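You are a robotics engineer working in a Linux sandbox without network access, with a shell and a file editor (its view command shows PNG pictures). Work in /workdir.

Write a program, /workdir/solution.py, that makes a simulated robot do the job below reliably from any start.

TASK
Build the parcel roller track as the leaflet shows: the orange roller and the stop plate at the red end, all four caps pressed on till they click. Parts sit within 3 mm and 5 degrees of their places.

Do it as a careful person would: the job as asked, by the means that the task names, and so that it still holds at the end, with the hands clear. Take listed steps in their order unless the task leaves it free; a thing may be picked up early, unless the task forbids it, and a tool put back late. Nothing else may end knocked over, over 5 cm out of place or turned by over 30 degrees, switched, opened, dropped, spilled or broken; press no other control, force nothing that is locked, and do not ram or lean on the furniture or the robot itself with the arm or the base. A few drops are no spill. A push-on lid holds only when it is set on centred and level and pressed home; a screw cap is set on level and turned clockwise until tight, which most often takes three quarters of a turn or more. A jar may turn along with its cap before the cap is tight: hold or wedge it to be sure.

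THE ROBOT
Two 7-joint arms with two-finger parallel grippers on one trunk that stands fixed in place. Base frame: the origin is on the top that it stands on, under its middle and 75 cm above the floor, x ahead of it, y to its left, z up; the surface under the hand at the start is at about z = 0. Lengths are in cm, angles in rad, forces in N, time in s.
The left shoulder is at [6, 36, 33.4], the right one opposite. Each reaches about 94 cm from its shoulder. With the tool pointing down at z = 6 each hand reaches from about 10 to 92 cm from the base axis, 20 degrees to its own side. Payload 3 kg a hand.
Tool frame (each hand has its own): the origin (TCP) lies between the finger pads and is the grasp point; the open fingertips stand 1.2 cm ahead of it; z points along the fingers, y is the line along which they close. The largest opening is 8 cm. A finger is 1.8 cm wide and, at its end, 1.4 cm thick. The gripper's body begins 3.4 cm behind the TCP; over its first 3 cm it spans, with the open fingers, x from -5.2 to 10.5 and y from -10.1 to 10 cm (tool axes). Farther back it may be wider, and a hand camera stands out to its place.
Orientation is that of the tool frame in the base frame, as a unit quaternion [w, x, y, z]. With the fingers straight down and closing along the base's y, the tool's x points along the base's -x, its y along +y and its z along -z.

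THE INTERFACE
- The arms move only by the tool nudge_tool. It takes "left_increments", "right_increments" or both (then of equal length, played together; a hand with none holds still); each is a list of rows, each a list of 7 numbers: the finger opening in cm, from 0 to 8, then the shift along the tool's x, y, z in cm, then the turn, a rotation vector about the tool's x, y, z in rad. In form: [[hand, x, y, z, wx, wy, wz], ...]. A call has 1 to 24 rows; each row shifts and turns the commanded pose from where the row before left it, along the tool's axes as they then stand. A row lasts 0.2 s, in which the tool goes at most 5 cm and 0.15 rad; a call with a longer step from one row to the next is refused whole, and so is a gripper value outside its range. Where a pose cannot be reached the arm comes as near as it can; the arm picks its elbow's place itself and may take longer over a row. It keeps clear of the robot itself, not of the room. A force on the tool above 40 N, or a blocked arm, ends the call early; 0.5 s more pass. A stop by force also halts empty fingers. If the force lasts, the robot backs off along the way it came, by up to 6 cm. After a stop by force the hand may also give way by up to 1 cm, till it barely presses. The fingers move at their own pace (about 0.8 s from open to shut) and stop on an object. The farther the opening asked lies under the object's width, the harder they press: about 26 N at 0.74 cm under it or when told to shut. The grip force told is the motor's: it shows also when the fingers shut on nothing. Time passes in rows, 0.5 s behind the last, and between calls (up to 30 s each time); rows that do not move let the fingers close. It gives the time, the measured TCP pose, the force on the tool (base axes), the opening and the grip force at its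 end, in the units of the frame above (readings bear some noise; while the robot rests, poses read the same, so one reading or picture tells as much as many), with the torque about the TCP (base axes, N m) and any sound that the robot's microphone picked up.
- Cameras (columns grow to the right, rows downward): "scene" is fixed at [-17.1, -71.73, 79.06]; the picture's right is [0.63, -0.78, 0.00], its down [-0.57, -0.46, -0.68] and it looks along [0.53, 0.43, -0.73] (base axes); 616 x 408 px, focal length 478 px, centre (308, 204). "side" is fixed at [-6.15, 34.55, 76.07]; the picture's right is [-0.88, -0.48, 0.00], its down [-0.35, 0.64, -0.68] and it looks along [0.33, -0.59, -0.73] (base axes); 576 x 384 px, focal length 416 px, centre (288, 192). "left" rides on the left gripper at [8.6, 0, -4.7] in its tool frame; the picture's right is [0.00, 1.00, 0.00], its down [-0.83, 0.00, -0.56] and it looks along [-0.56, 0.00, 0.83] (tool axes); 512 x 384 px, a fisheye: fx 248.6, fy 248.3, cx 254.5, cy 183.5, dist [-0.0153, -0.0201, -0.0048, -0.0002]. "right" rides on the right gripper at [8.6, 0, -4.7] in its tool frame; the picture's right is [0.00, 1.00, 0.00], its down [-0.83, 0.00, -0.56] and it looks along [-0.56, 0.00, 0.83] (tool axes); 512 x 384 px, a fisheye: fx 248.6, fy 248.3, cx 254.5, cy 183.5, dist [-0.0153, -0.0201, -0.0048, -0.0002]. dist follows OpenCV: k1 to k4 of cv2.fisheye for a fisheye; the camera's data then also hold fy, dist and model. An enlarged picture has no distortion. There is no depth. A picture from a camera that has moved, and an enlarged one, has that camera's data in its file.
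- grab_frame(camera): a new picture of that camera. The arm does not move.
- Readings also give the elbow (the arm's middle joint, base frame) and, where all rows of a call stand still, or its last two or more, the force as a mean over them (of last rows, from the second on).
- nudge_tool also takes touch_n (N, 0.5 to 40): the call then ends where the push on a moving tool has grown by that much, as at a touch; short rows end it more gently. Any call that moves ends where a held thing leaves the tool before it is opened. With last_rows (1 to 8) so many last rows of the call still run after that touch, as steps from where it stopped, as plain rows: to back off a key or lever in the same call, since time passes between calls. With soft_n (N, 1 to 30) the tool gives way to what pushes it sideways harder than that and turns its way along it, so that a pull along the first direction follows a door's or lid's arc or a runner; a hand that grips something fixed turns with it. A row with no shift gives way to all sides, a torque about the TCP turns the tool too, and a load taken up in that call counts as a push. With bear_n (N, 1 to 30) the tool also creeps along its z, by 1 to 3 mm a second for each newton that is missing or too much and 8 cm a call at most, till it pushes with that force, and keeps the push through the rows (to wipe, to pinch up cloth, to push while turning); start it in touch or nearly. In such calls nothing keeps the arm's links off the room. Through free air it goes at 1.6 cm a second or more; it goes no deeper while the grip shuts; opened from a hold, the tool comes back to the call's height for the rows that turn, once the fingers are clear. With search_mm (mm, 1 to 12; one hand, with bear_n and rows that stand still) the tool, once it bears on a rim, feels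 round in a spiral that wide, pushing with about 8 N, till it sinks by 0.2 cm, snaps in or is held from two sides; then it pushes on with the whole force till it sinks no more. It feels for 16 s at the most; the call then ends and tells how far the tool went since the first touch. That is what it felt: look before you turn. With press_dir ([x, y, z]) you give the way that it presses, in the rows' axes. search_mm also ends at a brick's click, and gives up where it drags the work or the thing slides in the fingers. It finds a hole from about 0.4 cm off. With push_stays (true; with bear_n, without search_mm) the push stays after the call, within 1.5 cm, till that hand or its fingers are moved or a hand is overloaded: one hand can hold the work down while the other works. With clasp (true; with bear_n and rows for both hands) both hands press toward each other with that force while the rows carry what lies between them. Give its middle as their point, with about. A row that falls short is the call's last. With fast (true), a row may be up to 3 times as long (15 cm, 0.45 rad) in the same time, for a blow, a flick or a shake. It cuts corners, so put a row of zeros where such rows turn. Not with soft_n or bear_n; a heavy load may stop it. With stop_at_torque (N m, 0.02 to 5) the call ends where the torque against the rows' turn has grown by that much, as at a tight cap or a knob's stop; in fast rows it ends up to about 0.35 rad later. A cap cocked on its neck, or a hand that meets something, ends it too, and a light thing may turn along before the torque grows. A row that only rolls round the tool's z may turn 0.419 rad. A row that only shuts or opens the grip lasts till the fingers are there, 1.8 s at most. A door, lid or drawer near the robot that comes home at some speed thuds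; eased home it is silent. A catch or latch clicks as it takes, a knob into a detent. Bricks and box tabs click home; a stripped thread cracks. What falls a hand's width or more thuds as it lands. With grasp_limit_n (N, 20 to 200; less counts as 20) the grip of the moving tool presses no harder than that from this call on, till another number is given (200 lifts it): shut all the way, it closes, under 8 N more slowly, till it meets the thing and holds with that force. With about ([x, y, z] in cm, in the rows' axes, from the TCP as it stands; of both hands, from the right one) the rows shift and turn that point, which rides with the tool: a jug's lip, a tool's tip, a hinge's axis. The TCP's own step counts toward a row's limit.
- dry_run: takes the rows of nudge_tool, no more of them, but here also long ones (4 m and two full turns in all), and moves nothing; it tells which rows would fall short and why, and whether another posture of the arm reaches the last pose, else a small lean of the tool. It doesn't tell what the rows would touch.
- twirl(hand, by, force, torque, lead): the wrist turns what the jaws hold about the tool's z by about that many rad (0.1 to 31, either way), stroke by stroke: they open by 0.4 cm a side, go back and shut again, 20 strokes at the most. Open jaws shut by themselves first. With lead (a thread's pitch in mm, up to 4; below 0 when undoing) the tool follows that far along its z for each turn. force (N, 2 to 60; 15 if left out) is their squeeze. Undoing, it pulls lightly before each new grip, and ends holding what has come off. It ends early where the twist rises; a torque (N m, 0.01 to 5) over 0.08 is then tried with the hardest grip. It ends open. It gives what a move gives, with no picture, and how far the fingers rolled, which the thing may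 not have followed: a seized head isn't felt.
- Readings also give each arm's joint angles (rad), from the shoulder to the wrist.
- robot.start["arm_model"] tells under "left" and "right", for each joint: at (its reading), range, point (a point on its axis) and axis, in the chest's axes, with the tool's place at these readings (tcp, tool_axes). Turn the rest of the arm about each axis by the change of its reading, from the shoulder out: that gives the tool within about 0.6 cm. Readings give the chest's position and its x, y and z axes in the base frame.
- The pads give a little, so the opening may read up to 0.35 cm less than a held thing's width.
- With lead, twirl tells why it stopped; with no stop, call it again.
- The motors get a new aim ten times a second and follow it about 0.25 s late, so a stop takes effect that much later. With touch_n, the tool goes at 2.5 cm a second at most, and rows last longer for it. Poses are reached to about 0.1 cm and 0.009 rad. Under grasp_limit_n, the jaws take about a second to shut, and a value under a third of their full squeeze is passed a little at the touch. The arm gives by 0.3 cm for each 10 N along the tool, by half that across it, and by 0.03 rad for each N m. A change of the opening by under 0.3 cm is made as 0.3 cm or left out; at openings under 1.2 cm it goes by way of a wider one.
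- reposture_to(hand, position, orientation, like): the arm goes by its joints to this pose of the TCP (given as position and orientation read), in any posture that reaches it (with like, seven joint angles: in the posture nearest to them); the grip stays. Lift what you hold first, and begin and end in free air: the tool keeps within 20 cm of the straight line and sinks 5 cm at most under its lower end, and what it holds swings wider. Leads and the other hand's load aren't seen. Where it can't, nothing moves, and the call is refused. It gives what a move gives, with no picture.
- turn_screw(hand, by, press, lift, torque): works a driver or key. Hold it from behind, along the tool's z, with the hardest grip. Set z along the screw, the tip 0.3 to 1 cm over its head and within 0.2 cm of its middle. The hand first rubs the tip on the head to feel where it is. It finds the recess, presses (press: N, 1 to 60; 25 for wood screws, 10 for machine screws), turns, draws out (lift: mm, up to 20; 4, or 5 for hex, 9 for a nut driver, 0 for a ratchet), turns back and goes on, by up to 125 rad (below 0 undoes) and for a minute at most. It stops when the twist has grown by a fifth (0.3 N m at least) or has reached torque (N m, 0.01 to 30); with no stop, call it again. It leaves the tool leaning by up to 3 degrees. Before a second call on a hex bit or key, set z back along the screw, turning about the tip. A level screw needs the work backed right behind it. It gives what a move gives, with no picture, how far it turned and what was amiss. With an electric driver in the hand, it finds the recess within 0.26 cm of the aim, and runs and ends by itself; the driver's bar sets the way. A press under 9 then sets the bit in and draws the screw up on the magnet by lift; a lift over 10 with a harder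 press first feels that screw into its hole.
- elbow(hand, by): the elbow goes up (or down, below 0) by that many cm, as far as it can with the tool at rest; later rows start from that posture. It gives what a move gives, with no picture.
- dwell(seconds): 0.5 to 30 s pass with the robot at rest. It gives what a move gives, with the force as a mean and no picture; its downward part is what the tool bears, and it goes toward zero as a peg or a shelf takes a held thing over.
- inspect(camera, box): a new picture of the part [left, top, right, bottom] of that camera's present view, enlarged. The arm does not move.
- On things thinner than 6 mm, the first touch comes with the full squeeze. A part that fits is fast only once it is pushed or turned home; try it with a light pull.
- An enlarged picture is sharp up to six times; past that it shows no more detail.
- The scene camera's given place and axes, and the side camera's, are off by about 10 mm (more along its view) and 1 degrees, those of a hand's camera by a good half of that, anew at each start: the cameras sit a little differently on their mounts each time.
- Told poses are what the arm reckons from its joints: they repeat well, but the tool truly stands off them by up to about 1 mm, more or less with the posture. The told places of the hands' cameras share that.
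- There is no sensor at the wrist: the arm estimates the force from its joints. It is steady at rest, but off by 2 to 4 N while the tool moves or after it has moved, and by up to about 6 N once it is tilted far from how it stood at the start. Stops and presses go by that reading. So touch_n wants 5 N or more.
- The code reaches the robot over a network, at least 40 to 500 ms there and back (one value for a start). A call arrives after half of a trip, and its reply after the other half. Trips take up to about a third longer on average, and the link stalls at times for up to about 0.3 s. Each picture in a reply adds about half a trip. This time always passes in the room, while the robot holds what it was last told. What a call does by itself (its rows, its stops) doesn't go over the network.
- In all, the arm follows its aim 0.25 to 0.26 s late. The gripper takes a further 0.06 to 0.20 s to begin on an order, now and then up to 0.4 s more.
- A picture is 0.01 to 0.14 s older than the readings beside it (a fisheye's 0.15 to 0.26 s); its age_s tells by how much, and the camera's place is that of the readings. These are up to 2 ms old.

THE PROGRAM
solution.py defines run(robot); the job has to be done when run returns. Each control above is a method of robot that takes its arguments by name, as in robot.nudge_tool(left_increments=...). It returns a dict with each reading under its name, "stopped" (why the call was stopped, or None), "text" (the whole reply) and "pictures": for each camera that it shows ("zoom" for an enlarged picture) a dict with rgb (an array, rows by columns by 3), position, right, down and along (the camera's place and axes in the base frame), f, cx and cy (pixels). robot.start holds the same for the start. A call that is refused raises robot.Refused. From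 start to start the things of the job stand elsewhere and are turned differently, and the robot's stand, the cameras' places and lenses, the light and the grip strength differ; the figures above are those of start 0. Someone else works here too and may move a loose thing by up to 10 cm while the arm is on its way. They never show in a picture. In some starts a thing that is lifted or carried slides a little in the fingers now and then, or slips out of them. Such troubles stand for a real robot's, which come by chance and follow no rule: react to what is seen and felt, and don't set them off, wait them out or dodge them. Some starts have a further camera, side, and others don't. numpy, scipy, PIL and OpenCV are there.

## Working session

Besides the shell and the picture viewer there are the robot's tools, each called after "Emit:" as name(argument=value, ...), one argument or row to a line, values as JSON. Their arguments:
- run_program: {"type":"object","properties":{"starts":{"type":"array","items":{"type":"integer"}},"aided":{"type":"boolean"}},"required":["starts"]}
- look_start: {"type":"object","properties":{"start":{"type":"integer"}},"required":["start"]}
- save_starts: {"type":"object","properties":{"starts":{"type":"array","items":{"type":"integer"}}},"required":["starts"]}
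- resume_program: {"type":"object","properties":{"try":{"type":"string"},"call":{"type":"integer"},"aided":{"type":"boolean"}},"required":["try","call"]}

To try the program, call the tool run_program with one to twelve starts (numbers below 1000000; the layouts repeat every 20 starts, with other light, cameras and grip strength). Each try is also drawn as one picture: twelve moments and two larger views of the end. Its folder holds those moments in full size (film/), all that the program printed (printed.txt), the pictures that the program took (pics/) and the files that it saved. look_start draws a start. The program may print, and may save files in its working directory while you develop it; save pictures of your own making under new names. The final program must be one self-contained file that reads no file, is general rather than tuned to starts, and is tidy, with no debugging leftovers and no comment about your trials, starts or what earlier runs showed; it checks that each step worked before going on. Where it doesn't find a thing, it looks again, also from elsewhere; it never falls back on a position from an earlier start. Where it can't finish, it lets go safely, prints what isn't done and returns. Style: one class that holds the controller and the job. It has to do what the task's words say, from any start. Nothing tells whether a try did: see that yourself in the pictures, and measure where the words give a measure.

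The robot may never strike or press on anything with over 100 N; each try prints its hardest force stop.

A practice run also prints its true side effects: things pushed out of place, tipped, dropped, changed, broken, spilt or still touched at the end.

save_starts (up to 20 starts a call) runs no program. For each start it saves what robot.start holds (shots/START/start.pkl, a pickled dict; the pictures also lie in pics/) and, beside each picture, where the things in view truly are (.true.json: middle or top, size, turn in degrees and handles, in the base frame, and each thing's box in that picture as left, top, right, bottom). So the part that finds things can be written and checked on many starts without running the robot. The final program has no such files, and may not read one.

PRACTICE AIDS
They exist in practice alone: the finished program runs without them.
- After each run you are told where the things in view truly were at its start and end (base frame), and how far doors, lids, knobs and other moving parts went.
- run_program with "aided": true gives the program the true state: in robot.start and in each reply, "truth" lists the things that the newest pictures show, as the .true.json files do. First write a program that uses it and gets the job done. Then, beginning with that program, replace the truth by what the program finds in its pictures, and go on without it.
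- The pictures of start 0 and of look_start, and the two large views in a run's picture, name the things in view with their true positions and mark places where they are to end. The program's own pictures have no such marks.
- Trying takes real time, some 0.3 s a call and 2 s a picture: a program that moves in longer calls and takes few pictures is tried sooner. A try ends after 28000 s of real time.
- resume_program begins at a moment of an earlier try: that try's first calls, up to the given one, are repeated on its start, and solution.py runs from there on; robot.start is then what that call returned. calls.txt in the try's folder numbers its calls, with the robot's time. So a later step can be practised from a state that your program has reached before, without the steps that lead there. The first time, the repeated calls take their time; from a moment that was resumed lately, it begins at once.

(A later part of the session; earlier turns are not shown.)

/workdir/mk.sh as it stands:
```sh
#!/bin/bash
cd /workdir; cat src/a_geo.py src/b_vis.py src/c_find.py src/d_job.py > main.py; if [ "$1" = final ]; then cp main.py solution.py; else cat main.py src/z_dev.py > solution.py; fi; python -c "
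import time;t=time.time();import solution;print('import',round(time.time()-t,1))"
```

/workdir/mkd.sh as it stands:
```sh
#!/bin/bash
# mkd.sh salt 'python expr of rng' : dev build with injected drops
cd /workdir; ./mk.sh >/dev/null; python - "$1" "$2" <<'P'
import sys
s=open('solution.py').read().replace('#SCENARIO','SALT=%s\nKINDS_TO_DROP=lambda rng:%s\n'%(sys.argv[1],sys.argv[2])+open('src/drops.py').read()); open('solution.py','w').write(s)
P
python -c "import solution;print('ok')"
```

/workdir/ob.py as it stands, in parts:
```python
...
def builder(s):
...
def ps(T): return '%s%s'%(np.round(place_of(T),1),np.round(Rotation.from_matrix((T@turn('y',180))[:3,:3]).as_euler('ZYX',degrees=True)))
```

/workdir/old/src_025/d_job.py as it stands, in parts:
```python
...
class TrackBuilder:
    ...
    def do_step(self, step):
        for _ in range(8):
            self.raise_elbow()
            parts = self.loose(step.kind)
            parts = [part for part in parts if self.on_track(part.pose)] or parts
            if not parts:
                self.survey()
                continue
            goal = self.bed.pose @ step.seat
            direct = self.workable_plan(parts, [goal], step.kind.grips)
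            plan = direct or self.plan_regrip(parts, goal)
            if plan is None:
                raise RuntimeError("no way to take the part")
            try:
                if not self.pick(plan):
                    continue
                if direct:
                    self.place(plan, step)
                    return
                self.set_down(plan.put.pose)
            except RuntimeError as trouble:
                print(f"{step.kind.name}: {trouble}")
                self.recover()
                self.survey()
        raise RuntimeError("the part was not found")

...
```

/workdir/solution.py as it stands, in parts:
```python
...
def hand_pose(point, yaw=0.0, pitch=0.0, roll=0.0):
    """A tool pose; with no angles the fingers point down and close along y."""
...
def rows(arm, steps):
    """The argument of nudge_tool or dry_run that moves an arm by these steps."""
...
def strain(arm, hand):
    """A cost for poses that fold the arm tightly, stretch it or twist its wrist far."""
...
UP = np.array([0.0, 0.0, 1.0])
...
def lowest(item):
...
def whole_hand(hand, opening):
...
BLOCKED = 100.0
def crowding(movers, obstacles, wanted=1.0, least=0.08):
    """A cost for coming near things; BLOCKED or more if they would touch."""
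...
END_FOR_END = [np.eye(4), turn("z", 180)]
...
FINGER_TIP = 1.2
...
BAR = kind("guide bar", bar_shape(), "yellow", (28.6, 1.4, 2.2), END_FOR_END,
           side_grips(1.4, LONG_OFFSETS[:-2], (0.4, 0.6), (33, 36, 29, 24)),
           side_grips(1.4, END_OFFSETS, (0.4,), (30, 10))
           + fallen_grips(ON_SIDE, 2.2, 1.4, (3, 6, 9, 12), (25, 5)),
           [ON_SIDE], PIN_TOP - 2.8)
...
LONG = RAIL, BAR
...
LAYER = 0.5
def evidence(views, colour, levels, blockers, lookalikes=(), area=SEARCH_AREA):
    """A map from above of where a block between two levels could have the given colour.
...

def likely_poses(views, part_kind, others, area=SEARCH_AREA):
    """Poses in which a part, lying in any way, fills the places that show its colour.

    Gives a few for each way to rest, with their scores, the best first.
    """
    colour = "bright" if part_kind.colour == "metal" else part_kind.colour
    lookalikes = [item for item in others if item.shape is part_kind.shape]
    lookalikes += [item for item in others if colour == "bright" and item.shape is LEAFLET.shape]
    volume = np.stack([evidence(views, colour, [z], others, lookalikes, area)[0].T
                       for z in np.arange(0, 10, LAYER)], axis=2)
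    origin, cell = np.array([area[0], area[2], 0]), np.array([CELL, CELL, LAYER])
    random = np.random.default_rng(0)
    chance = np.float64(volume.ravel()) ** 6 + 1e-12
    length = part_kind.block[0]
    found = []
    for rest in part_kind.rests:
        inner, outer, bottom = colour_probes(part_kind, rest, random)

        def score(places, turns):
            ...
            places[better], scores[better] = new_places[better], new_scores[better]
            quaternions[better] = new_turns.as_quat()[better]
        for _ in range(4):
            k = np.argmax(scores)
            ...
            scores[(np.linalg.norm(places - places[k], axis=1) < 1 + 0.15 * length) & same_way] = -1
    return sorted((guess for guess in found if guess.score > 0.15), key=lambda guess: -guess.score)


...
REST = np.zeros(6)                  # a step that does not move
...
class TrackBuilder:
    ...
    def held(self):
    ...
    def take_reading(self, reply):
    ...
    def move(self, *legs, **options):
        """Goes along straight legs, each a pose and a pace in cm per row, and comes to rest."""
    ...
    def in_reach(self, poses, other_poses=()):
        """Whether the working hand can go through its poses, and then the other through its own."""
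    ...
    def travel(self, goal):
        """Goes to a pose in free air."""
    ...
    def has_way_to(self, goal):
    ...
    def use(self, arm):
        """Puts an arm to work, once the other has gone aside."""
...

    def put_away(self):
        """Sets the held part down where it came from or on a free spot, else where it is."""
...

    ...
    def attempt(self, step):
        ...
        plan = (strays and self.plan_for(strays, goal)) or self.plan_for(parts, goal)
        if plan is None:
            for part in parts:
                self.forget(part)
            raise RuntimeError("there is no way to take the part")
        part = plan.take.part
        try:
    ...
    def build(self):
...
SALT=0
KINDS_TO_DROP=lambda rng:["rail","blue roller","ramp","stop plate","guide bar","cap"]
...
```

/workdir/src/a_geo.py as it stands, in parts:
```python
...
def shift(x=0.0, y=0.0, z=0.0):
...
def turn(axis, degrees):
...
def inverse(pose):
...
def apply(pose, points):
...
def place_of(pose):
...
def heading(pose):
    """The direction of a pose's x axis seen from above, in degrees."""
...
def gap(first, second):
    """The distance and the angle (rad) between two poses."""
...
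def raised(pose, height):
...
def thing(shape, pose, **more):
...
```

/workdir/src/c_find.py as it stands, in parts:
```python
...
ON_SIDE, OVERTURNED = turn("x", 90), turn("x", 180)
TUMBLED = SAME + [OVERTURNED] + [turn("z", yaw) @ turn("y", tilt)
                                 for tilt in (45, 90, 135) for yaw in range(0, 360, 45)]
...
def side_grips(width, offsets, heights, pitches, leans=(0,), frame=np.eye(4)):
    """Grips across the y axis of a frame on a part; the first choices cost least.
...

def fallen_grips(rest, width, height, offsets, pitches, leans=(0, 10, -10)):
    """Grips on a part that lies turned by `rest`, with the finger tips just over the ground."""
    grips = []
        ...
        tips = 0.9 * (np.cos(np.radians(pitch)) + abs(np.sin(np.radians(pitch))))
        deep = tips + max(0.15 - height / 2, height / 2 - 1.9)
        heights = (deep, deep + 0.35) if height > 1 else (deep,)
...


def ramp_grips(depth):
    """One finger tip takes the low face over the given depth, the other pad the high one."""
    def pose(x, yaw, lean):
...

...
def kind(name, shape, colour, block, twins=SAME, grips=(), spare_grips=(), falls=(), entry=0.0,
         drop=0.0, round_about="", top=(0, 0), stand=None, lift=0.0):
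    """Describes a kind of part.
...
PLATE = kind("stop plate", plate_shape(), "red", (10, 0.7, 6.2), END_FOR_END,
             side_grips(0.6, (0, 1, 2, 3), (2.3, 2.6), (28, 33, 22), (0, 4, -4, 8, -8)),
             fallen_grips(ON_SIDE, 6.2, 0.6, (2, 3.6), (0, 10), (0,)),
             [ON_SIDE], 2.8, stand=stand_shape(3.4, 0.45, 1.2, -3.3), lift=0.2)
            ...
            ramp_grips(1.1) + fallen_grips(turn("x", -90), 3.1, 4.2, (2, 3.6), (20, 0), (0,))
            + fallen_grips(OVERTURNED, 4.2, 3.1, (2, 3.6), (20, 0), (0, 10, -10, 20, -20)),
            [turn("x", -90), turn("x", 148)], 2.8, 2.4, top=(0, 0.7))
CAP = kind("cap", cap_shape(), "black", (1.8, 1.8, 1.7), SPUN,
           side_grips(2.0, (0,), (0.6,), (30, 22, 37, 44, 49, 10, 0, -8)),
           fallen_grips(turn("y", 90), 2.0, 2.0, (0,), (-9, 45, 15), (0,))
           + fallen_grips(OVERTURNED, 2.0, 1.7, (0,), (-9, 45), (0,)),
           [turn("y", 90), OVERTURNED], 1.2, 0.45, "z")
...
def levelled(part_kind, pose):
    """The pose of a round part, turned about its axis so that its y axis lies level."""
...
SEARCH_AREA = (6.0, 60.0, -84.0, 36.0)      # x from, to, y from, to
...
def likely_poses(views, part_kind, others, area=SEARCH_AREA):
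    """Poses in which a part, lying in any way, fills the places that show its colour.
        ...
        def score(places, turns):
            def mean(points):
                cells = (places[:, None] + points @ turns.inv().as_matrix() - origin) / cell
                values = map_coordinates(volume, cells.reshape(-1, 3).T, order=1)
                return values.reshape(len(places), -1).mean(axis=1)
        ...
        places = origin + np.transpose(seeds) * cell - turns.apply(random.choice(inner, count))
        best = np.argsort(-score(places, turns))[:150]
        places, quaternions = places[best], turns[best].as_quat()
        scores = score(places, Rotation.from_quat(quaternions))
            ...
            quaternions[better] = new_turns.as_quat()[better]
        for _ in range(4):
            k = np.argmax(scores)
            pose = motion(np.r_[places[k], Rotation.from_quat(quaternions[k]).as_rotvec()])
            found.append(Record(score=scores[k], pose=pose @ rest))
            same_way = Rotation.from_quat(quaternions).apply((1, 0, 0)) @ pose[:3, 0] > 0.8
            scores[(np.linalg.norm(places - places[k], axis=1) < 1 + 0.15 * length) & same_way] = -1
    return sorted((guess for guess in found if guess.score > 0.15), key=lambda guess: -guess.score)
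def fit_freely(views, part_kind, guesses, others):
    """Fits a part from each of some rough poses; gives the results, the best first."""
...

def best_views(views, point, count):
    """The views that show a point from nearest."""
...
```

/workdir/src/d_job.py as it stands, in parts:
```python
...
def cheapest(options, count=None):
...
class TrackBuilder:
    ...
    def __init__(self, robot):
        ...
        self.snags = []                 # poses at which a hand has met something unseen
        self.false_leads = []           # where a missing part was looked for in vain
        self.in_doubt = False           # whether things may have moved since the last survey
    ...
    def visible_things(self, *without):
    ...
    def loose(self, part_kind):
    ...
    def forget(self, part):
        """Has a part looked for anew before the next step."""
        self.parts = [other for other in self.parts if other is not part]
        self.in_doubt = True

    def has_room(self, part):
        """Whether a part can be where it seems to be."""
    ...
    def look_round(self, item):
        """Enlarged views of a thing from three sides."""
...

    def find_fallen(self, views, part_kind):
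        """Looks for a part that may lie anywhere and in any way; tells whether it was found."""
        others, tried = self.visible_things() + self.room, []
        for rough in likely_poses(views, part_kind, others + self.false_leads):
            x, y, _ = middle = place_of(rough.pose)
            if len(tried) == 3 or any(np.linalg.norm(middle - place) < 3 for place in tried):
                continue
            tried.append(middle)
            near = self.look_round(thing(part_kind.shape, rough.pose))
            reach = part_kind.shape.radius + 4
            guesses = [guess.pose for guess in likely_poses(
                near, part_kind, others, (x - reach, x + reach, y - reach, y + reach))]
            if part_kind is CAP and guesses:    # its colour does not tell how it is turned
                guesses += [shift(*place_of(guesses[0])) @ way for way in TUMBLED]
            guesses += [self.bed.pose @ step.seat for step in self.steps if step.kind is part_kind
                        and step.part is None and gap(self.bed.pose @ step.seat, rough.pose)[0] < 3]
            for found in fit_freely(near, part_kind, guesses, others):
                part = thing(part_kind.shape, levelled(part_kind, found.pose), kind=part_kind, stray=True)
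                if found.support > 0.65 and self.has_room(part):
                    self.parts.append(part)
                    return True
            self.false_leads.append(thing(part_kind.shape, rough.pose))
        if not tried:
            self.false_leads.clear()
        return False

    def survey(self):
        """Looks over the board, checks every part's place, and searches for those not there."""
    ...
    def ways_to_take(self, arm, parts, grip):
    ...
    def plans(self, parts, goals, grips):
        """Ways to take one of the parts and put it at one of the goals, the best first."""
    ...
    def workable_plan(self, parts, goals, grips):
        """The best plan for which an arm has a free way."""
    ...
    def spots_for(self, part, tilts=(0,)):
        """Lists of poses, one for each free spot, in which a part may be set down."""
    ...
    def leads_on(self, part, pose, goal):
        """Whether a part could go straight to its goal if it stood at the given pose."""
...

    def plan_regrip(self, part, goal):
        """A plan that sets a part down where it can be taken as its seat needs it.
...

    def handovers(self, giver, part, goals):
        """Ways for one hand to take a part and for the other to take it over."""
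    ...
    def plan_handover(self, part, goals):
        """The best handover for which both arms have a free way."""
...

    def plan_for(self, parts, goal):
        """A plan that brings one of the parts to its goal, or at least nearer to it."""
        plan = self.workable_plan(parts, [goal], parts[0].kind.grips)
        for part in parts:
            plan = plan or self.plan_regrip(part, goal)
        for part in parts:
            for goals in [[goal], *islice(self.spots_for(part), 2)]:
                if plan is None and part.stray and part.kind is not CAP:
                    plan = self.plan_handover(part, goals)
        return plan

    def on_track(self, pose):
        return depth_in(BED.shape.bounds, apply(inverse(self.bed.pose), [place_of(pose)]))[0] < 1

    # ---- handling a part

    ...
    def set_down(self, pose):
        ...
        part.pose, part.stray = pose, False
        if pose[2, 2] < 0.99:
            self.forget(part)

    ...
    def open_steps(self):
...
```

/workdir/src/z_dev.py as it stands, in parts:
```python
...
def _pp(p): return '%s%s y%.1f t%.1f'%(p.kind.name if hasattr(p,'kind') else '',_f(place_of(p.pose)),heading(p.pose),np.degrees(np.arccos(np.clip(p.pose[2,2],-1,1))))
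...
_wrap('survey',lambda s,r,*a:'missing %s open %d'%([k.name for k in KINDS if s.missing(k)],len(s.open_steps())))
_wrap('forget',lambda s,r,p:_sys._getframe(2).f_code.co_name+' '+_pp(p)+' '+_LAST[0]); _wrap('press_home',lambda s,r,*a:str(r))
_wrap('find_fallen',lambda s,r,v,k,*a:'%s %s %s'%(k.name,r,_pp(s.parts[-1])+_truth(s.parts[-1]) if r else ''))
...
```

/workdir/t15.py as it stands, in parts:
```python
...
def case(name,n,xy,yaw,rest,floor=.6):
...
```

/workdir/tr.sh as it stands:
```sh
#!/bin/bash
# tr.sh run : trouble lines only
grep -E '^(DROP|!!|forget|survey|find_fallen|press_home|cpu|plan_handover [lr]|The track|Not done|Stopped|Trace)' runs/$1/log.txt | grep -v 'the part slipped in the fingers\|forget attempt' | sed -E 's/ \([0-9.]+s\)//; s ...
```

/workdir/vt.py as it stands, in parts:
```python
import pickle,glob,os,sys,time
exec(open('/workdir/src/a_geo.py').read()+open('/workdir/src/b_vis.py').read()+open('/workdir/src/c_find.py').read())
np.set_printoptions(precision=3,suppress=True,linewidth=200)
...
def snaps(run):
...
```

View /workdir/v/a.png

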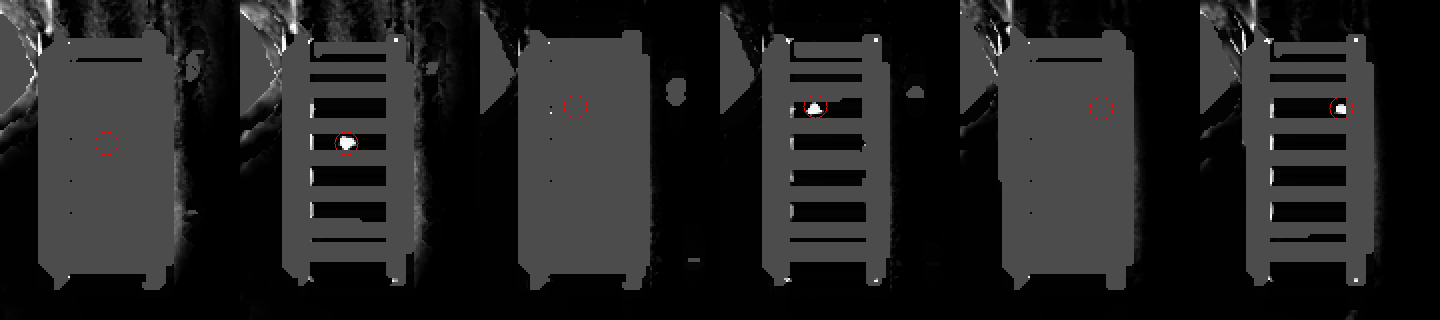

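```bash
cd /workdir && cat > ed.py <<'E'
def sub(p,*pairs):
    p='/workdir/src/'+p+'.py'; s=open(p).read()
    for a,b in pairs:
        assert s.count(a)==1,(p,a,s.count(a)); s=s.replace(a,b)
    open(p,'w').write(s)
def between(p,a,b,new):
    p='/workdir/src/'+p+'.py'; s=open(p).read(); i=s.index(a); j=s.index(b,i+1); open(p,'w').write(s[:i]+new+s[j:])
E
python - <<'E'
from ed import *
sub('c_find',
('''        best = np.argsort(-score(places, turns))[:150]
''','''        order = np.argsort(-score(places, turns))
        groups = np.c_[places[:, :2] // 1.5, turns.apply((1, 0, 0))[:, :2] > 0][order]
        best = order[np.sort(np.unique(groups, axis=0, return_index=True)[1])[:200]]
'''),
('''        for _ in range(4):
            k = np.argmax(scores)''','''        for _ in range(8):
            k = np.argmax(scores)'''),
('''            same_way = Rotation.from_quat(quaternions).apply((1, 0, 0)) @ pose[:3, 0] > 0.8
''','''            same_way = (Rotation.from_quat(quaternions).apply((1, 0, 0)) @ pose[:3, 0] > 0.8) | (length < 2)
'''),
('''def ramp_grips(depth):''','''def wedged_grips(pose):
    """Grips that take a cap from any side as if it were a ball, however it is turned."""
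    upright = inverse(pose) @ shift(*place_of(pose))
    grips = [grip for yaw in range(0, 360, 15)
             for grip in side_grips(2.0, (0,), (0.55, 0.85), (0, 20, 40), frame=upright @ turn("z", yaw))]
    for grip in grips:      # best across its axis or along it
        grip.span, grip.cost = 2.6, grip.cost + 2 * abs(np.sin(2 * np.arcsin(np.clip(grip.hold[2, 1], -1, 1))))
    return grips


def ramp_grips(depth):'''))
between('d_job','    def find_fallen','    def survey','''    def find_fallen(self, views, part_kind):
        """Looks for a part that may lie anywhere and in any way; tells whether it was found."""
        others = self.visible_things() + self.room
        places = self.last_seen.get(part_kind.name, [place_of(self.bed.pose)])
        leads = sorted(likely_poses(views, part_kind, others), key=lambda lead: -lead.score + 0.012 * min(
            np.linalg.norm(place_of(lead.pose) - place) for place in places))
        fresh = (lead.pose for lead in leads if all(gap(lead.pose, old)[0] > 3 for old in self.false_leads))
        for rough in islice(fresh, 3):
            near = self.look_round(thing(part_kind.shape, rough))
            (x, y), reach = rough[:2, 3], part_kind.shape.radius + 3
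            guesses = [guess.pose for guess in likely_poses(
                near, part_kind, others, (x - reach, x + reach, y - reach, y + reach))][:12]
            if part_kind is CAP:        # its colour does not tell how it is turned
                guesses += [shift(*place_of(pose)) @ way for pose in guesses[:1] for way in TUMBLED]
            guesses += [self.bed.pose @ step.seat for step in self.open_steps()
                        if step.kind is part_kind and gap(self.bed.pose @ step.seat, rough)[0] < 3]
            for found in fit_freely(near, part_kind, guesses, others):
                part = thing(part_kind.shape, levelled(part_kind, found.pose), kind=part_kind, stray=True)
                if found.support > 0.6 and self.has_room(part):
                    self.parts.append(part)
                    return True
            self.false_leads.append(rough)
        if next(fresh, None) is None:
            self.false_leads.clear()
        return False

''')
sub('d_job',
('''        self.false_leads = []           # where''','''        self.last_seen = {}             # by kind, the places at which parts went missing
        self.false_leads = []           # where'''),
('''        self.parts = [other for other in self.parts if other is not part]
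''','''        self.parts = [other for other in self.parts if other is not part]
        self.last_seen.setdefault(part.kind.name, []).append(place_of(part.pose))
'''),
('''                if plan is None and part.stray and part.kind is not CAP:
                    plan = self.plan_handover(part, goals)
''','''                if plan is None and part.stray and part.kind is not CAP:
                    plan = self.plan_handover(part, goals)
            if plan is None and part.stray and part.kind is CAP:
                plan = self.plan_freeing(part)
'''),
('''    def handovers(self''','''    def plan_freeing(self, cap):
        """A plan that moves a wedged cap, just as it lies, to a free spot."""
        lying = shift(*-place_of(cap.pose)) @ cap.pose
        for upright, *_ in islice(self.spots_for(cap), 2):
            poses = [raised(upright, 0.7) @ turn("z", yaw) @ lying for yaw in range(0, 360, 90)]
            plan = self.workable_plan([thing(cap.shape, cap.pose, kind=BALL)], poses, wedged_grips(cap.pose))
            if plan is not None:
                plan.take.part = cap
                return plan
        return None

    def handovers(self'''))
E
grep -n "twins" src/d_job.py
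```

```text
505:            for twin in part.kind.twins:
523:        for goal, twin in product(goals, part_kind.twins):
636:        for take, put, twin in product(cheapest(takes, 10), cheapest(puts, 14), part.kind.twins[:2]):
989:            off = min((misfit(part.kind, part.pose @ twin, goal) for twin in part.kind.twins), key=max)
```

```bash
cd /workdir && python - <<'E'
from ed import *
between('c_find','def wedged_grips','def ramp_grips','''def ball_grips():
    """Grips that take a cap from any side, as if it were a ball."""
    grips = []
    for slant, spin in product(range(-90, 91, 30), range(0, 360, 30)):
        for grip in side_grips(1.9, (0,), (0.55, 0.85), (0,), frame=turn("x", slant) @ turn("y", spin)):
            grip.span, grip.cost = (2.6, grip.cost + 2) if slant % 90 else (2.0, grip.cost)
            grips.append(grip)
    return grips


''')
between('d_job','    def plan_freeing','    def handovers','')
between('d_job','    def plan_regrip','    def handovers','''    def usable_grips(self, part, grips):
        """Those of the grips with which a hand can take a part as it lies, the best first."""
        takes = cheapest(way for arm, grip in product(self.arms, grips)
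                         for way in self.ways_to_take(arm, [part], grip))
        return list({id(way.grip): way.grip for way in takes}.values())

    def plan_regrip(self, part, goal):
        """A plan that sets a part down where it can be taken as its seat needs it."""
        grips = self.usable_grips(part, part.kind.grips + part.kind.spare_grips)
        for poses in islice(self.spots_for(part), 8 if grips else 0):
            if self.plans([part], poses, grips):
                poses = [pose for pose in poses if self.leads_on(part, pose, goal)]
                plan = self.workable_plan([part], poses, grips)
                if plan is not None:
                    return plan
        return None

    def plan_righting(self, cap):
        """A plan that turns a cap as far upright as the hand can, to let it tip further on a free spot."""
        for grips in (CAP.grips + CAP.spare_grips, ball_grips()):
            grips = self.usable_grips(cap, grips)[:16]
            for tilt in (0, 20, 34, 90, 112, 150) if grips else ():
                for poses in islice(self.spots_for(cap, {tilt, -tilt}), 2):
                    plan = self.workable_plan([cap], poses, grips)
                    if plan is not None:
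                        return plan
        return None

''')
between('d_job','    def plan_for','    def on_track','''    def plan_for(self, parts, goal):
        """A plan that brings one of the parts to its goal, or at least nearer to it."""
        plan = self.workable_plan(parts, [goal], parts[0].kind.grips)
        for part in parts:
            if part.kind is CAP:
                plan = plan or self.plan_righting(part)
            elif part.kind is not PLATE:        # the plate does not stand by itself
                plan = plan or self.plan_regrip(part, goal)
        for part in parts:
            for goals in [[goal], *islice(self.spots_for(part), 2)]:
                if plan is None and part.stray and part.kind is not CAP:
                    plan = self.plan_handover(part, goals)
        return plan

''')
sub('d_job',('''        if pose[2, 2] < 0.99:
            self.forget(part)''','''        if pose[2, 2] < 0.99 or part.origin[2, 2] < 0.99:
            self.forget(part)'''))
E
./mk.sh; cat > t19.py <<'E'
exec(open('/workdir/t15.py').read().split("if __name")[0])
def free(name,n,pose):
    b=fresh(n); st=b.steps[n]; p=min(b.loose(st.kind),key=lambda p:p.pose[1,3]); p.pose=levelled(p.kind,pose); p.stray=True; t=time.time()
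    r=b.plan_for([p],b.bed.pose@st.seat)
    print(name,'%.0fs'%(time.time()-t),'NONE' if r is None else '%s %.1f take%s put%s tilt%.0f span %.1f'%(r.take.arm.side,r.cost,ps(r.take.hand),ps(r.put.hand),np.degrees(np.arccos(min(1,r.put.pose[2,2]))),r.take.grip.span),flush=True)
free('valley1',11,shift(23.3,-26.1,4.2)@turn('z',40)@turn('y',60))
free('valley2',11,shift(21.9,-30.5,4.0)@turn('z',-70)@turn('y',130))
free('valley3',11,shift(27.7,-30.5,3.8)@turn('z',90)@turn('y',80))
free('valley up',11,shift(24,-21.8,4.6))
case('cap side',11,(38,-25),40,turn('y',90)); case('cap over',11,(38,-25),40,OVERTURNED); case('cap side by bed',11,(32.5,-25),10,turn('y',90)); case('cap side by bed',11,(32.5,-25),90,turn('y',90));case('cap up by bed',11,(32.3,-25),90,np.eye(4))
case('ramp slope',7,(30,-2),40,turn('x',148))
E
python t19.py & python t18.py | head -5; wait
```

```text
import 0.7
valley1 4s NONE
valley2 3s NONE
valley3 5s NONE
valley up 2s left 7.7 take[ 24.  -21.8   5.5][-94.  -8.   0.] put[ 17.8 -37.4   8.2][-150.   -8.   -0.] tilt0 span 2.0
cap side 3s left 8.5 take[ 38.  -25.    2.4][-140.   -9.    0.] put[30.5  1.1  2.8][-0. 47. -0.] tilt34
cap over 12s left 7.9 take[ 38.  -25.    2.4][-140.   -9.    0.] put[29.8  0.7  2.9][-90.  21.   0.] tilt150
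cap side by bed 1s right 5.3 take[ 32.7 -25.    2.6][10. 45. -0.] put[28.9  1.1  2.7][  0. -25.   0.] tilt20
[('bed', np.float64(17.6)), ('leaflet', np.float64(26.0)), ('rail', np.float64(14.4))] [np.float64(22.6), np.float64(22.6), np.float64(21.4), np.float64(108.2)]
028_start13 687 13s [ 11.2 -83.1   8.6] 0.67 [ 14.  -45.1   1. ] 0.59 [ 14.4 -83.1   8.6] 0.58 [ 53.2 -83.2   8.8] 0.57 [ 48.7 -83.1   9. ] 0.57 [ 18.5 -83.1   8.7] 0.56 [ 25.6 -82.6   4.3] 0.54
028_start11 941 14s [ 10.7 -83.1   8.6] 0.61 [ 18.4 -83.1   9. ] 0.52 [ 40.6 -83.1   8.6] 0.49 [ 44.5 -83.2   8.9] 0.49 [ 14.2 -83.2   8.6] 0.49
028_start12 1500 14s [ 14.  -33.1   1. ] 0.54 [ 58.9 -45.6   2.9] 0.54 [ 14.3 -43.9   1. ] 0.54 [ 15.6 -47.1   6.7] 0.48 [ 15.6 -39.3   6.6] 0.47
028_start14 800 14s [30.4  0.7  1.6] 0.67 [ 10.7 -83.2   8.8] 0.63 [ 14.3 -83.1   8.6] 0.44 [ 11.3 -82.8   1.8] 0.44 [ 13.1 -80.    4.9] 0.38
cap side by bed 28s right 1.7 take[ 32.6 -25.    2.4][180. -10.   0.] put[29.9  1.1  2.9][180. -10.   0.] tilt90
cap up by bed 2s left 15.9 take[ 32.5 -25.    2.3][-4. 37. -0.] put[ 17.9 -37.3   8.1][40. 37.  0.] tilt0
ramp slope 1s NONETraceback (most recent call last):
  File "/workdir/t18.py", line 19, in <module>
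    for a in (('028_start11',1283),('028_start11',807),('028_start11',1602),('028_start14',699)): fine(*a)
                                                                                                  ~~~~^^^^
  File "/workdir/t18.py", line 15, in fine
    print(run,n,'%.0fs'%(time.time()-t),tr[1],tr[3],'|',' '.join('%s t%.0f %.2f/%d'%(np.round(place_of(f.pose),1),np.degrees(np.arccos(f.pose[2,2])),f.support,f.merit) for f in F[:1]+[fl]),flush=True)
    ~~~~~^^^^^^^^^^^^^^^^^^^^^^^^^^^^^^^^^^^^^^^^^^^^^^^^^^^^^^^^^^^^^^^^^^^^^^^^^^^^^^^^^^^^^^^^^^^^^^^^^^^^^^^^^^^^^^^^^^^^^^^^^^^^^^^^^^^^^^^^^^^^^^^^^^^^^^^^^^^^^^^^^^^^^^^^^^^^^^^^^^^^^^^^^^^^^^^
BrokenPipeError: [Errno 32] Broken pipe
Exception ignored on flushing sys.stdout:
BrokenPipeError: [Errno 32] Broken pipe
```

```bash
cd /workdir && python - <<'E'
from ed import *
between('c_find','def ball_grips','def ramp_grips','''def ball_grips(pose, bed):
    """Grips along and across the bed that take a cap as if it were a ball, however it is turned."""
    frames = [inverse(pose) @ shift(*place_of(pose)) @ turn("z", heading(bed) + yaw)
              for yaw in range(0, 360, 90)]
    grips = [grip for frame in frames
             for grip in side_grips(1.9, (0,), (0.5, 0.7, 0.9, 1.1), (0, 20), frame=frame)]
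    for grip in grips:
        grip.span = 2.6
    return grips


''')
sub('c_find',
('''def fallen_grips(rest, width, height, offsets, pitches, leans=(0, 10, -10)):
    """Grips on a part that lies turned by `rest`, with the finger tips just over the ground."""''',
'''def fallen_grips(rest, width, height, offsets, pitches, leans=(0, 10, -10), depth=1.9):
    """Grips on a part that lies turned by `rest`, as deep as the ground allows."""'''),
('height / 2 - 1.9)','height / 2 - depth)'),
('(0, 10, -10, 20, -20)),','(0, 10, -10, 20, -20), 1.1),'),
('cells.reshape(-1, 3).T, order=1)','cells.reshape(-1, 3).T, order=1, mode="nearest")'),
('''def best_views(''','''def area_round(place, reach):
    x, y, _ = np.round(place)
    return x - reach, x + reach, y - reach, y + reach


def best_views('''))
sub('d_job',
('ball_grips())','ball_grips(cap.pose, self.bed.pose))'),
('''        places = self.last_seen.get(part_kind.name, [place_of(self.bed.pose)])
        leads = sorted(likely_poses(views, part_kind, others), key=lambda lead: -lead.score + 0.012 * min(
            np.linalg.norm(place_of(lead.pose) - place) for place in places))
        fresh = (lead.pose for lead in leads if all(gap(lead.pose, old)[0] > 3 for old in self.false_leads))
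        for rough in islice(fresh, 3):
            near = self.look_round(thing(part_kind.shape, rough))
            (x, y), reach = rough[:2, 3], part_kind.shape.radius + 3
            guesses = [guess.pose for guess in likely_poses(
                near, part_kind, others, (x - reach, x + reach, y - reach, y + reach))][:12]
''','''        reach = int(part_kind.shape.radius + 4)
        areas = [area_round(place, reach + 8) for place in self.last_seen.get(part_kind.name, [])[-2:]]
        leads = (lead.pose for area in areas[::-1] + [SEARCH_AREA]
                 for lead in likely_poses(views, part_kind, others, area))
        fresh = (lead for lead in leads if all(gap(lead, old)[0] > 3 for old in self.false_leads))
        for rough in islice(fresh, 3):
            near = self.look_round(thing(part_kind.shape, rough))
            guesses = [guess.pose for guess in
                       likely_poses(near, part_kind, others, area_round(place_of(rough), reach))[:12]]
'''))
E
./mk.sh; sed -i "/^free('valley up/,/^case('cap side'/d" t19.py; cat > t20.py <<'E'
exec(open('/workdir/fl.py').read())
def rough(run,n0,kind,last):
    S=snaps(run); L=[s for s in S.values() if s['why']=='look_over' and s['n']>n0]
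    k=[i for i,s in enumerate(L) if abs(s['hand'][1,3]+24)<1 and abs(s['hand'][0,3]-36)<1][0]; L=L[k-1:k+2] if k else L[:3]
    nxt=[s for s in S.values() if s['n']>L[-1]['n']][0]
    b=builder(nxt); t=time.time(); G=likely_poses([sv(s) for s in L],kind,b.visible_things()+b.room,area_round(np.array(last),13))
    P=[]
    for g in G:
        if all(np.linalg.norm(place_of(g.pose)-p)>3 for p,_ in P): P.append((place_of(g.pose),g.score))
    print(run,n0,'%.0fs'%(time.time()-t),' '.join('%s %.2f'%(np.round(p,1),s) for p,s in P),flush=True)
rough('028_start13',687,CAP,(22,-33,10)); rough('028_start11',941,CAP,(20.7,-35.6,10)); rough('028_start12',1500,CAP,(21.4,-36.8,10)); rough('028_start14',800,CAP,(29.8,1,2))
E
python t19.py & python t20.py; wait
```

```text
import 0.7
028_start13 687 3s [ 13.7 -45.3   0.8] 0.58 [ 15.4 -46.1   3.3] 0.51 [  8.3 -43.9   1.8] 0.45 [ 17.2 -46.8   5.9] 0.40
valley1 4s left 10.3 take[ 23.3 -26.    5.6][90. 20.  0.] put[29.1  1.7  3.2][ -7. -19. -24.] tilt20 span 2.6
valley2 1s NONE
028_start11 941 3s [ 21.9 -30.8   4.8] 0.34 [  7.2 -44.8   1.1] 0.32 [ 31.1 -43.5   0.9] 0.26 [ 19.  -25.6   6.7] 0.26 [ 16.1 -43.3   1.2] 0.25 [ 29.1 -38.4   5.3] 0.25 [ 31.  -48.7   0.9] 0.24 [ 16.  -47.6   1.3] 0.24
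valley3 1s NONE
028_start12 1500 3s [ 14.3 -44.    0.9] 0.41 [ 18.3 -38.9   9.8] 0.40 [  7.1 -44.8   1. ] 0.39 [ 15.7 -39.4   1.3] 0.31 [ 12.9 -37.2   1.1] 0.29 [ 27.7 -29.7   4.7] 0.28
ramp slope 5s right 11.8 take[31.  -0.1  3. ][ 40.  -0. -12.] put[ 25.  -11.4   5.8][180.  -0.   0.] tilt0 meet [38.  -1.6 28. ][-0.  0. 90.] [34.6  0.5 28. ][  0.   0. -90.]
028_start14 800 3s [30.4  0.7  1.6] 0.67 [30.6  1.1  5.5] 0.36 [30.9 -4.9 10.5] 0.33 [ 40.  -10.3   1. ] 0.26 [29.4 -9.8  4.4] 0.23 [30.6 -9.3  0.8] 0.23
```

```bash
cd /workdir && grep -B12 -m1 '^!! travel #178' runs/028_start12/log.txt | sed -E 's/ J\[[^]]*\]//' | cut -c1-200; awk '/^find_fallen rail True rail\[31.21/{f=1} f' runs/028_start12/log.txt | grep -v '^  #.*dry' | sed -n '1,24p' | sed -E 's/ J\[[^]]*\]//' | cut -c1-200 | tail -18; grep -B8 -A3 'passed its limit' runs/028_start11/log.txt | sed -E 's/ J\[[^]]*\]//' | cut -c1-220
```

```text
  #162 264s R[28.04 -66.00 35.85][-45 15 0] F[1 2 0] op7.98 
  #163 dry left hand would fall short: row 11, 12, 13, 14 (row 11: the arm would meet the other arm; short by 3.1 cm and 0.175 rad; no clear posture reaches the last pose from here; it does with the t
  #165 dry left hand would fall short: row 11, 12, 13, 14 (row 11: the arm would meet the other arm; short by 2.1 cm and 0.122 rad; no clear posture reaches the last pose from here; it does with the t
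workable_plan right rail[29.80 1.02 1.99] y-0.1 t0.0 cost 4.0 take[27.32 1.02 3.08][180 36 0] put[17.75 -21.60 3.89][90 36 0] hold[2.48 0.00 1.09][0 36 0] (1.6s)
  #169 273s R[27.41 -17.80 17.92][117 30 -0] F[0 -0 2] op2.51 
  #170 276s R[27.20 1.08 9.10][180 36 -0] F[1 -0 1] op2.51 
  #173 279s R[27.33 1.09 6.58][-180 36 0] F[-1 3 3] op2.51 
  #174 282s R[27.35 1.12 3.23][180 36 -0] F[-1 2 3] op2.51 stopped in row 10 (right hand): TOUCH
  #175 283s R[27.35 1.12 3.25][180 36 -0] F[-1 3 1] op1.40 
  #176 285s R[27.38 1.09 5.70][180 36 -0] F[-1 0 -1] op1.40 
pick True   T[29.9, 1.1, 4.5] y0.0 t0 
  #178 287s R[27.33 1.17 11.42][180 36 -0] F[0 -0 -1] op0.00 stopped in row 4 (right hand): the held thing left the tool
!! travel #178 the part slipped in the fingers 
  #244 411s R[27.95 -66.08 35.97][-45 15 0] F[-1 3 0] op7.99 
workable_plan right rail[31.21 -9.57 5.73] y157.9 t16.2 cost 4.3 take[33.93 -10.80 7.66][-18 21 6] put[17.75 -20.70 3.89][90 36 0] hold[3.38 0.00 1.09][0 36 0] (1.6s)
  #251 418s R[34.01 -10.79 13.60][-18 21 6] F[0 0 2] op2.48 
  #254 421s R[33.88 -10.80 11.11][-18 21 6] F[0 1 2] op2.48 
  #255 424s R[33.94 -10.84 7.75][-18 21 6] F[-0 1 1] op2.48 
  #256 425s R[33.95 -10.86 7.76][-19 21 6] F[0 1 1] op1.39 
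  #257 427s R[33.93 -10.86 10.27][-18 21 6] F[1 0 -4] op1.39 
pick True   T[31.1, -9.6, 8.2] y-22.0 t16 
  #259 432s R[21.27 -19.85 12.32][80 35 1] F[1 2 -1] op0.00 stopped in row 19 (right hand): the held thing left the tool
!! travel #259 the part slipped in the fingers 
forget attempt rail[20.64 -23.14 11.15] y79.3 t1.4 1.00/261 
rail: the part slipped in the fingers
  #260 433s R[21.27 -19.85 12.33][80 35 1] F[1 0 -1] op0.00 
  #261 434s R[21.27 -19.85 12.33][80 35 1] F[1 0 -1] op0.41 
  #262 437s R[21.25 -19.82 16.31][80 35 1] F[-0 0 -1] op0.41 
  #264 441s R[36.06 3.92 26.01][-0 34 -0] F[1 2 0] op0.41 
  #268 446s R[35.96 -23.99 26.05][-0 34 0] F[1 3 -0] op0.41 
  #272 450s R[36.15 -51.99 26.05][-0 34 -0] F[0 3 -1] op0.41 
  #831 1308s R[19.85 -21.41 10.89][90 36 0] F[1 2 -0] op1.36 
locate_held 1.00/181 1.00/181 0.99/284 guide bar[19.77 -24.03 9.88] y90.1 t0.2 slid[-0.12 0.09 -0.17][-0.0 -0.1 -0.0] T[19.9, -24.0, 9.9] y-90.0 t0 
locate_track 0.89/344 0.89/346 0.86/246 [23.50 -24.04 1.30] y-90.1 t0.3 
  #836 1312s R[17.78 -21.41 10.08][90 36 1] F[1 2 -1] op1.36 
  #837 1314s R[17.68 -21.34 10.06][90 36 0] F[1 2 -1] op1.36 
  #838 1315s R[17.75 -21.44 10.05][90 36 0] F[1 2 -1] op1.36 
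  #839 1318s R[17.78 -21.43 8.60][90 37 0] F[2 3 0] op1.36 
locate_held 1.00/181 1.00/181 1.00/286 guide bar[17.69 -24.05 7.60] y89.6 t0.6 slid[-0.14 0.06 -0.19][-0.0 -0.1 0.1] T[17.8, -24.0, 7.6] y-90.0 t1 
  #844 1323s R[17.69 -21.43 6.30][90 36 0] F[1 2 -0] op1.36 stopped in row 11 (right hand): the force on the tool passed its limit at 40 N (the readings are from after the stop)
thread True h[-0.01 0.10] 
  #845 1325s R[17.69 -21.43 6.30][90 36 0] F[-0 2 1] op2.88 
  #846 1327s R[17.73 -21.42 11.30][90 36 0] F[1 1 0] op2.88 
```

```bash
cd /workdir && python - <<'E'
from ed import *
sub('c_find',
('''def likely_poses(views, part_kind, others, area=SEARCH_AREA):''','''def likely_poses(views, part_kind, others, area, doubtful=()):'''),
('''    Gives a few for each way to rest, with their scores, the best first.
''','''    Gives a few for each way to rest, the best first. Colour near doubtful poses counts less.
'''),
('''    volume = np.stack([evidence(views, colour, [z], others, lookalikes, area)[0].T
                       for z in np.arange(0, 10, LAYER)], axis=2)
''','''    layers = [evidence(views, colour, [z], others, lookalikes, area) for z in np.arange(0, 10, LAYER)]
    volume, (_, xs, ys) = np.stack([layer[0].T for layer in layers], axis=2), layers[0]
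    for pose in doubtful:
        volume[np.hypot(xs - pose[0, 3], ys - pose[1, 3]).T < 3] *= 0.5
'''),
('''    return sorted((guess for guess in found if guess.score > 0.15), key=lambda guess: -guess.score)''',
'''    return [guess.pose for guess in sorted(found, key=lambda guess: -guess.score) if guess.score > 0.15]'''))
sub('d_job',
('''        leads = (lead.pose for area in areas[::-1] + [SEARCH_AREA]
                 for lead in likely_poses(views, part_kind, others, area))
''','''        leads = (lead for area in areas[::-1] + [SEARCH_AREA]
                 for lead in likely_poses(views, part_kind, others, area, self.false_leads))
'''),
('''            guesses = [guess.pose for guess in
                       likely_poses(near, part_kind, others, area_round(place_of(rough), reach))[:12]]
''','''            guesses = likely_poses(near, part_kind, others, area_round(place_of(rough), reach))[:12]
'''),
('''    def put_away(self):''','''    def push_along(self, part):
        """Pushes a long part lengthwise, to bring an end clear of its neighbour; tells whether it did."""
        lying = shift(*part.pose[:2, 3], max(self.board_level, lowest(part))) @ turn("z", heading(part.pose))
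        obstacles, ways = self.obstacles(part, floor=0.0), []
        for arm, flip, yaw in product(self.arms, END_FOR_END, (90, -90)):
            start, end = (lying @ flip @ hand_pose((x, 0, FINGER_TIP + 0.35), yaw) for x in (-16.5, -12.2))
            pushed = thing(part.shape, shift(*3.5 * (lying @ flip)[:3, 0]) @ part.pose)
            cost = strain(arm, start) + crowding([*whole_hand(start, 0), *whole_hand(end, 0)], obstacles) \\
                + crowding([raised_thing(pushed)], obstacles, least=0.0)
            ways.append(Record(cost=cost, arm=arm, start=start, end=end))
        for way in cheapest(way for way in ways if way.cost < BLOCKED):
            self.use(way.arm)
            self.arm.jaws = 0.0
            if self.has_way_to(raised(way.start, 6)) and self.in_reach([raised(way.start, 6), way.start, way.end]):
                self.travel(raised(way.start, 6))
                self.move((raised(way.start, 2), 1.0), (way.start, 0.3), touch_n=10)
                if gap(self.hand, way.start)[0] < 0.5:
                    self.move((way.end, 0.3), touch_n=12)
                self.move((raised(self.hand, 6), 1.5))
                self.forget(part)
                return True
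        return False

    def put_away(self):'''),
('''            pushed = thing(part.shape, shift(*3.5 * (lying @ flip)[:3, 0]) @ part.pose)
''','''            pushed = thing(part.shape, shift(*3.5 * (lying @ flip)[:3, 0] + 0.3 * UP) @ part.pose)
'''),
('crowding([raised_thing(pushed)], obstacles, least=0.0)','crowding([pushed], obstacles, 0.3, -0.2)'),
('''        if plan is None:
            for part in parts:
''','''        if plan is None:
            if step.kind in LONG and any(map(self.push_along, parts)):
                return None
            for part in parts:
'''))
E
cat > src/drops.py <<'E'
def _scenario(b):
    rng=np.random.default_rng(int(abs(b.robot.start['right_position'][0])*1000)+SALT)
    todo=KINDS_TO_DROP(rng); print('drops',todo)      # (kind, caller, fraction)
    orig=b.nudge
    def nudge(steps,**o):
        who=_sys._getframe(2).f_code.co_name
        hit=[t for t in todo if b.held is not None and t[0]==b.held.kind.name][:1]
        if hit and hit[0][1]==who and len(steps)>3:
            todo.remove(hit[0]); name,_,share=hit[0]; cut=max(0,int((len(steps)-3)*share)); arm=b.arm
            r=rows(arm,steps[:cut+2][-24:]); 
            if cut+2>24: orig(steps[:cut+2-24])
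            for row in r[arm.side+'_increments'][-3:]: row[0]=min(8,b.opening+0.6)
            b.take_reading(b.robot.nudge_tool(**r,**o)); print('DROP',who,_pp(b.held))
            orig([REST]); raise RuntimeError("the part slipped in the fingers")
        return orig(steps,**o)
    b.nudge=nudge
    if PUSH:
        plan_for=b.plan_for; state=[0]
        def pf(parts,goal):
            if parts[0].kind is BAR and state[0]==0: state[0]=1; return None
            if parts[0].kind is BAR and state[0]==1:
                state[0]=2; part=[p for p in parts if p.stray][0]; keep=b.usable_grips
                b.usable_grips=lambda p,g:keep(p,[x for x in g if abs(x.hold[0,3])>12.5]); r=b.plan_regrip(part,goal); b.usable_grips=keep; return r
            return plan_for(parts,goal)
        b.plan_for=pf
    b.build()
E
sed -i "s/'SALT=%s\\\\nKINDS/'PUSH=%s\\\\nSALT=%s\\\\nKINDS/; s/%(sys.argv\[1\],sys.argv\[2\])/%(sys.argv[3] or 0,sys.argv[1],sys.argv[2])/; s/python - \"\$1\" \"\$2\"/python - \"\$1\" \"\$2\" \"\$3\"/" mkd.sh; sed -i "s/_wrap('press_home',/_wrap('push_along',lambda s,r,*a:str(r)); _wrap('press_home',/" src/z_dev.py; sed -i 's/|press_home/|press_home|push_along/' tr.sh
./mkd.sh 1 '[("rail",str(rng.choice(["travel","align"])),rng.random()),("rail","travel",rng.random()),("guide bar",str(rng.choice(["travel","align","lower"])),rng.random()),("guide bar","travel",rng.uniform(.4,1)),("cap","travel",rng.uniform(.1,.4))]' 'False' ; grep -n '^PUSH' solution.py
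```

```text
ok
2071:PUSH=False
```

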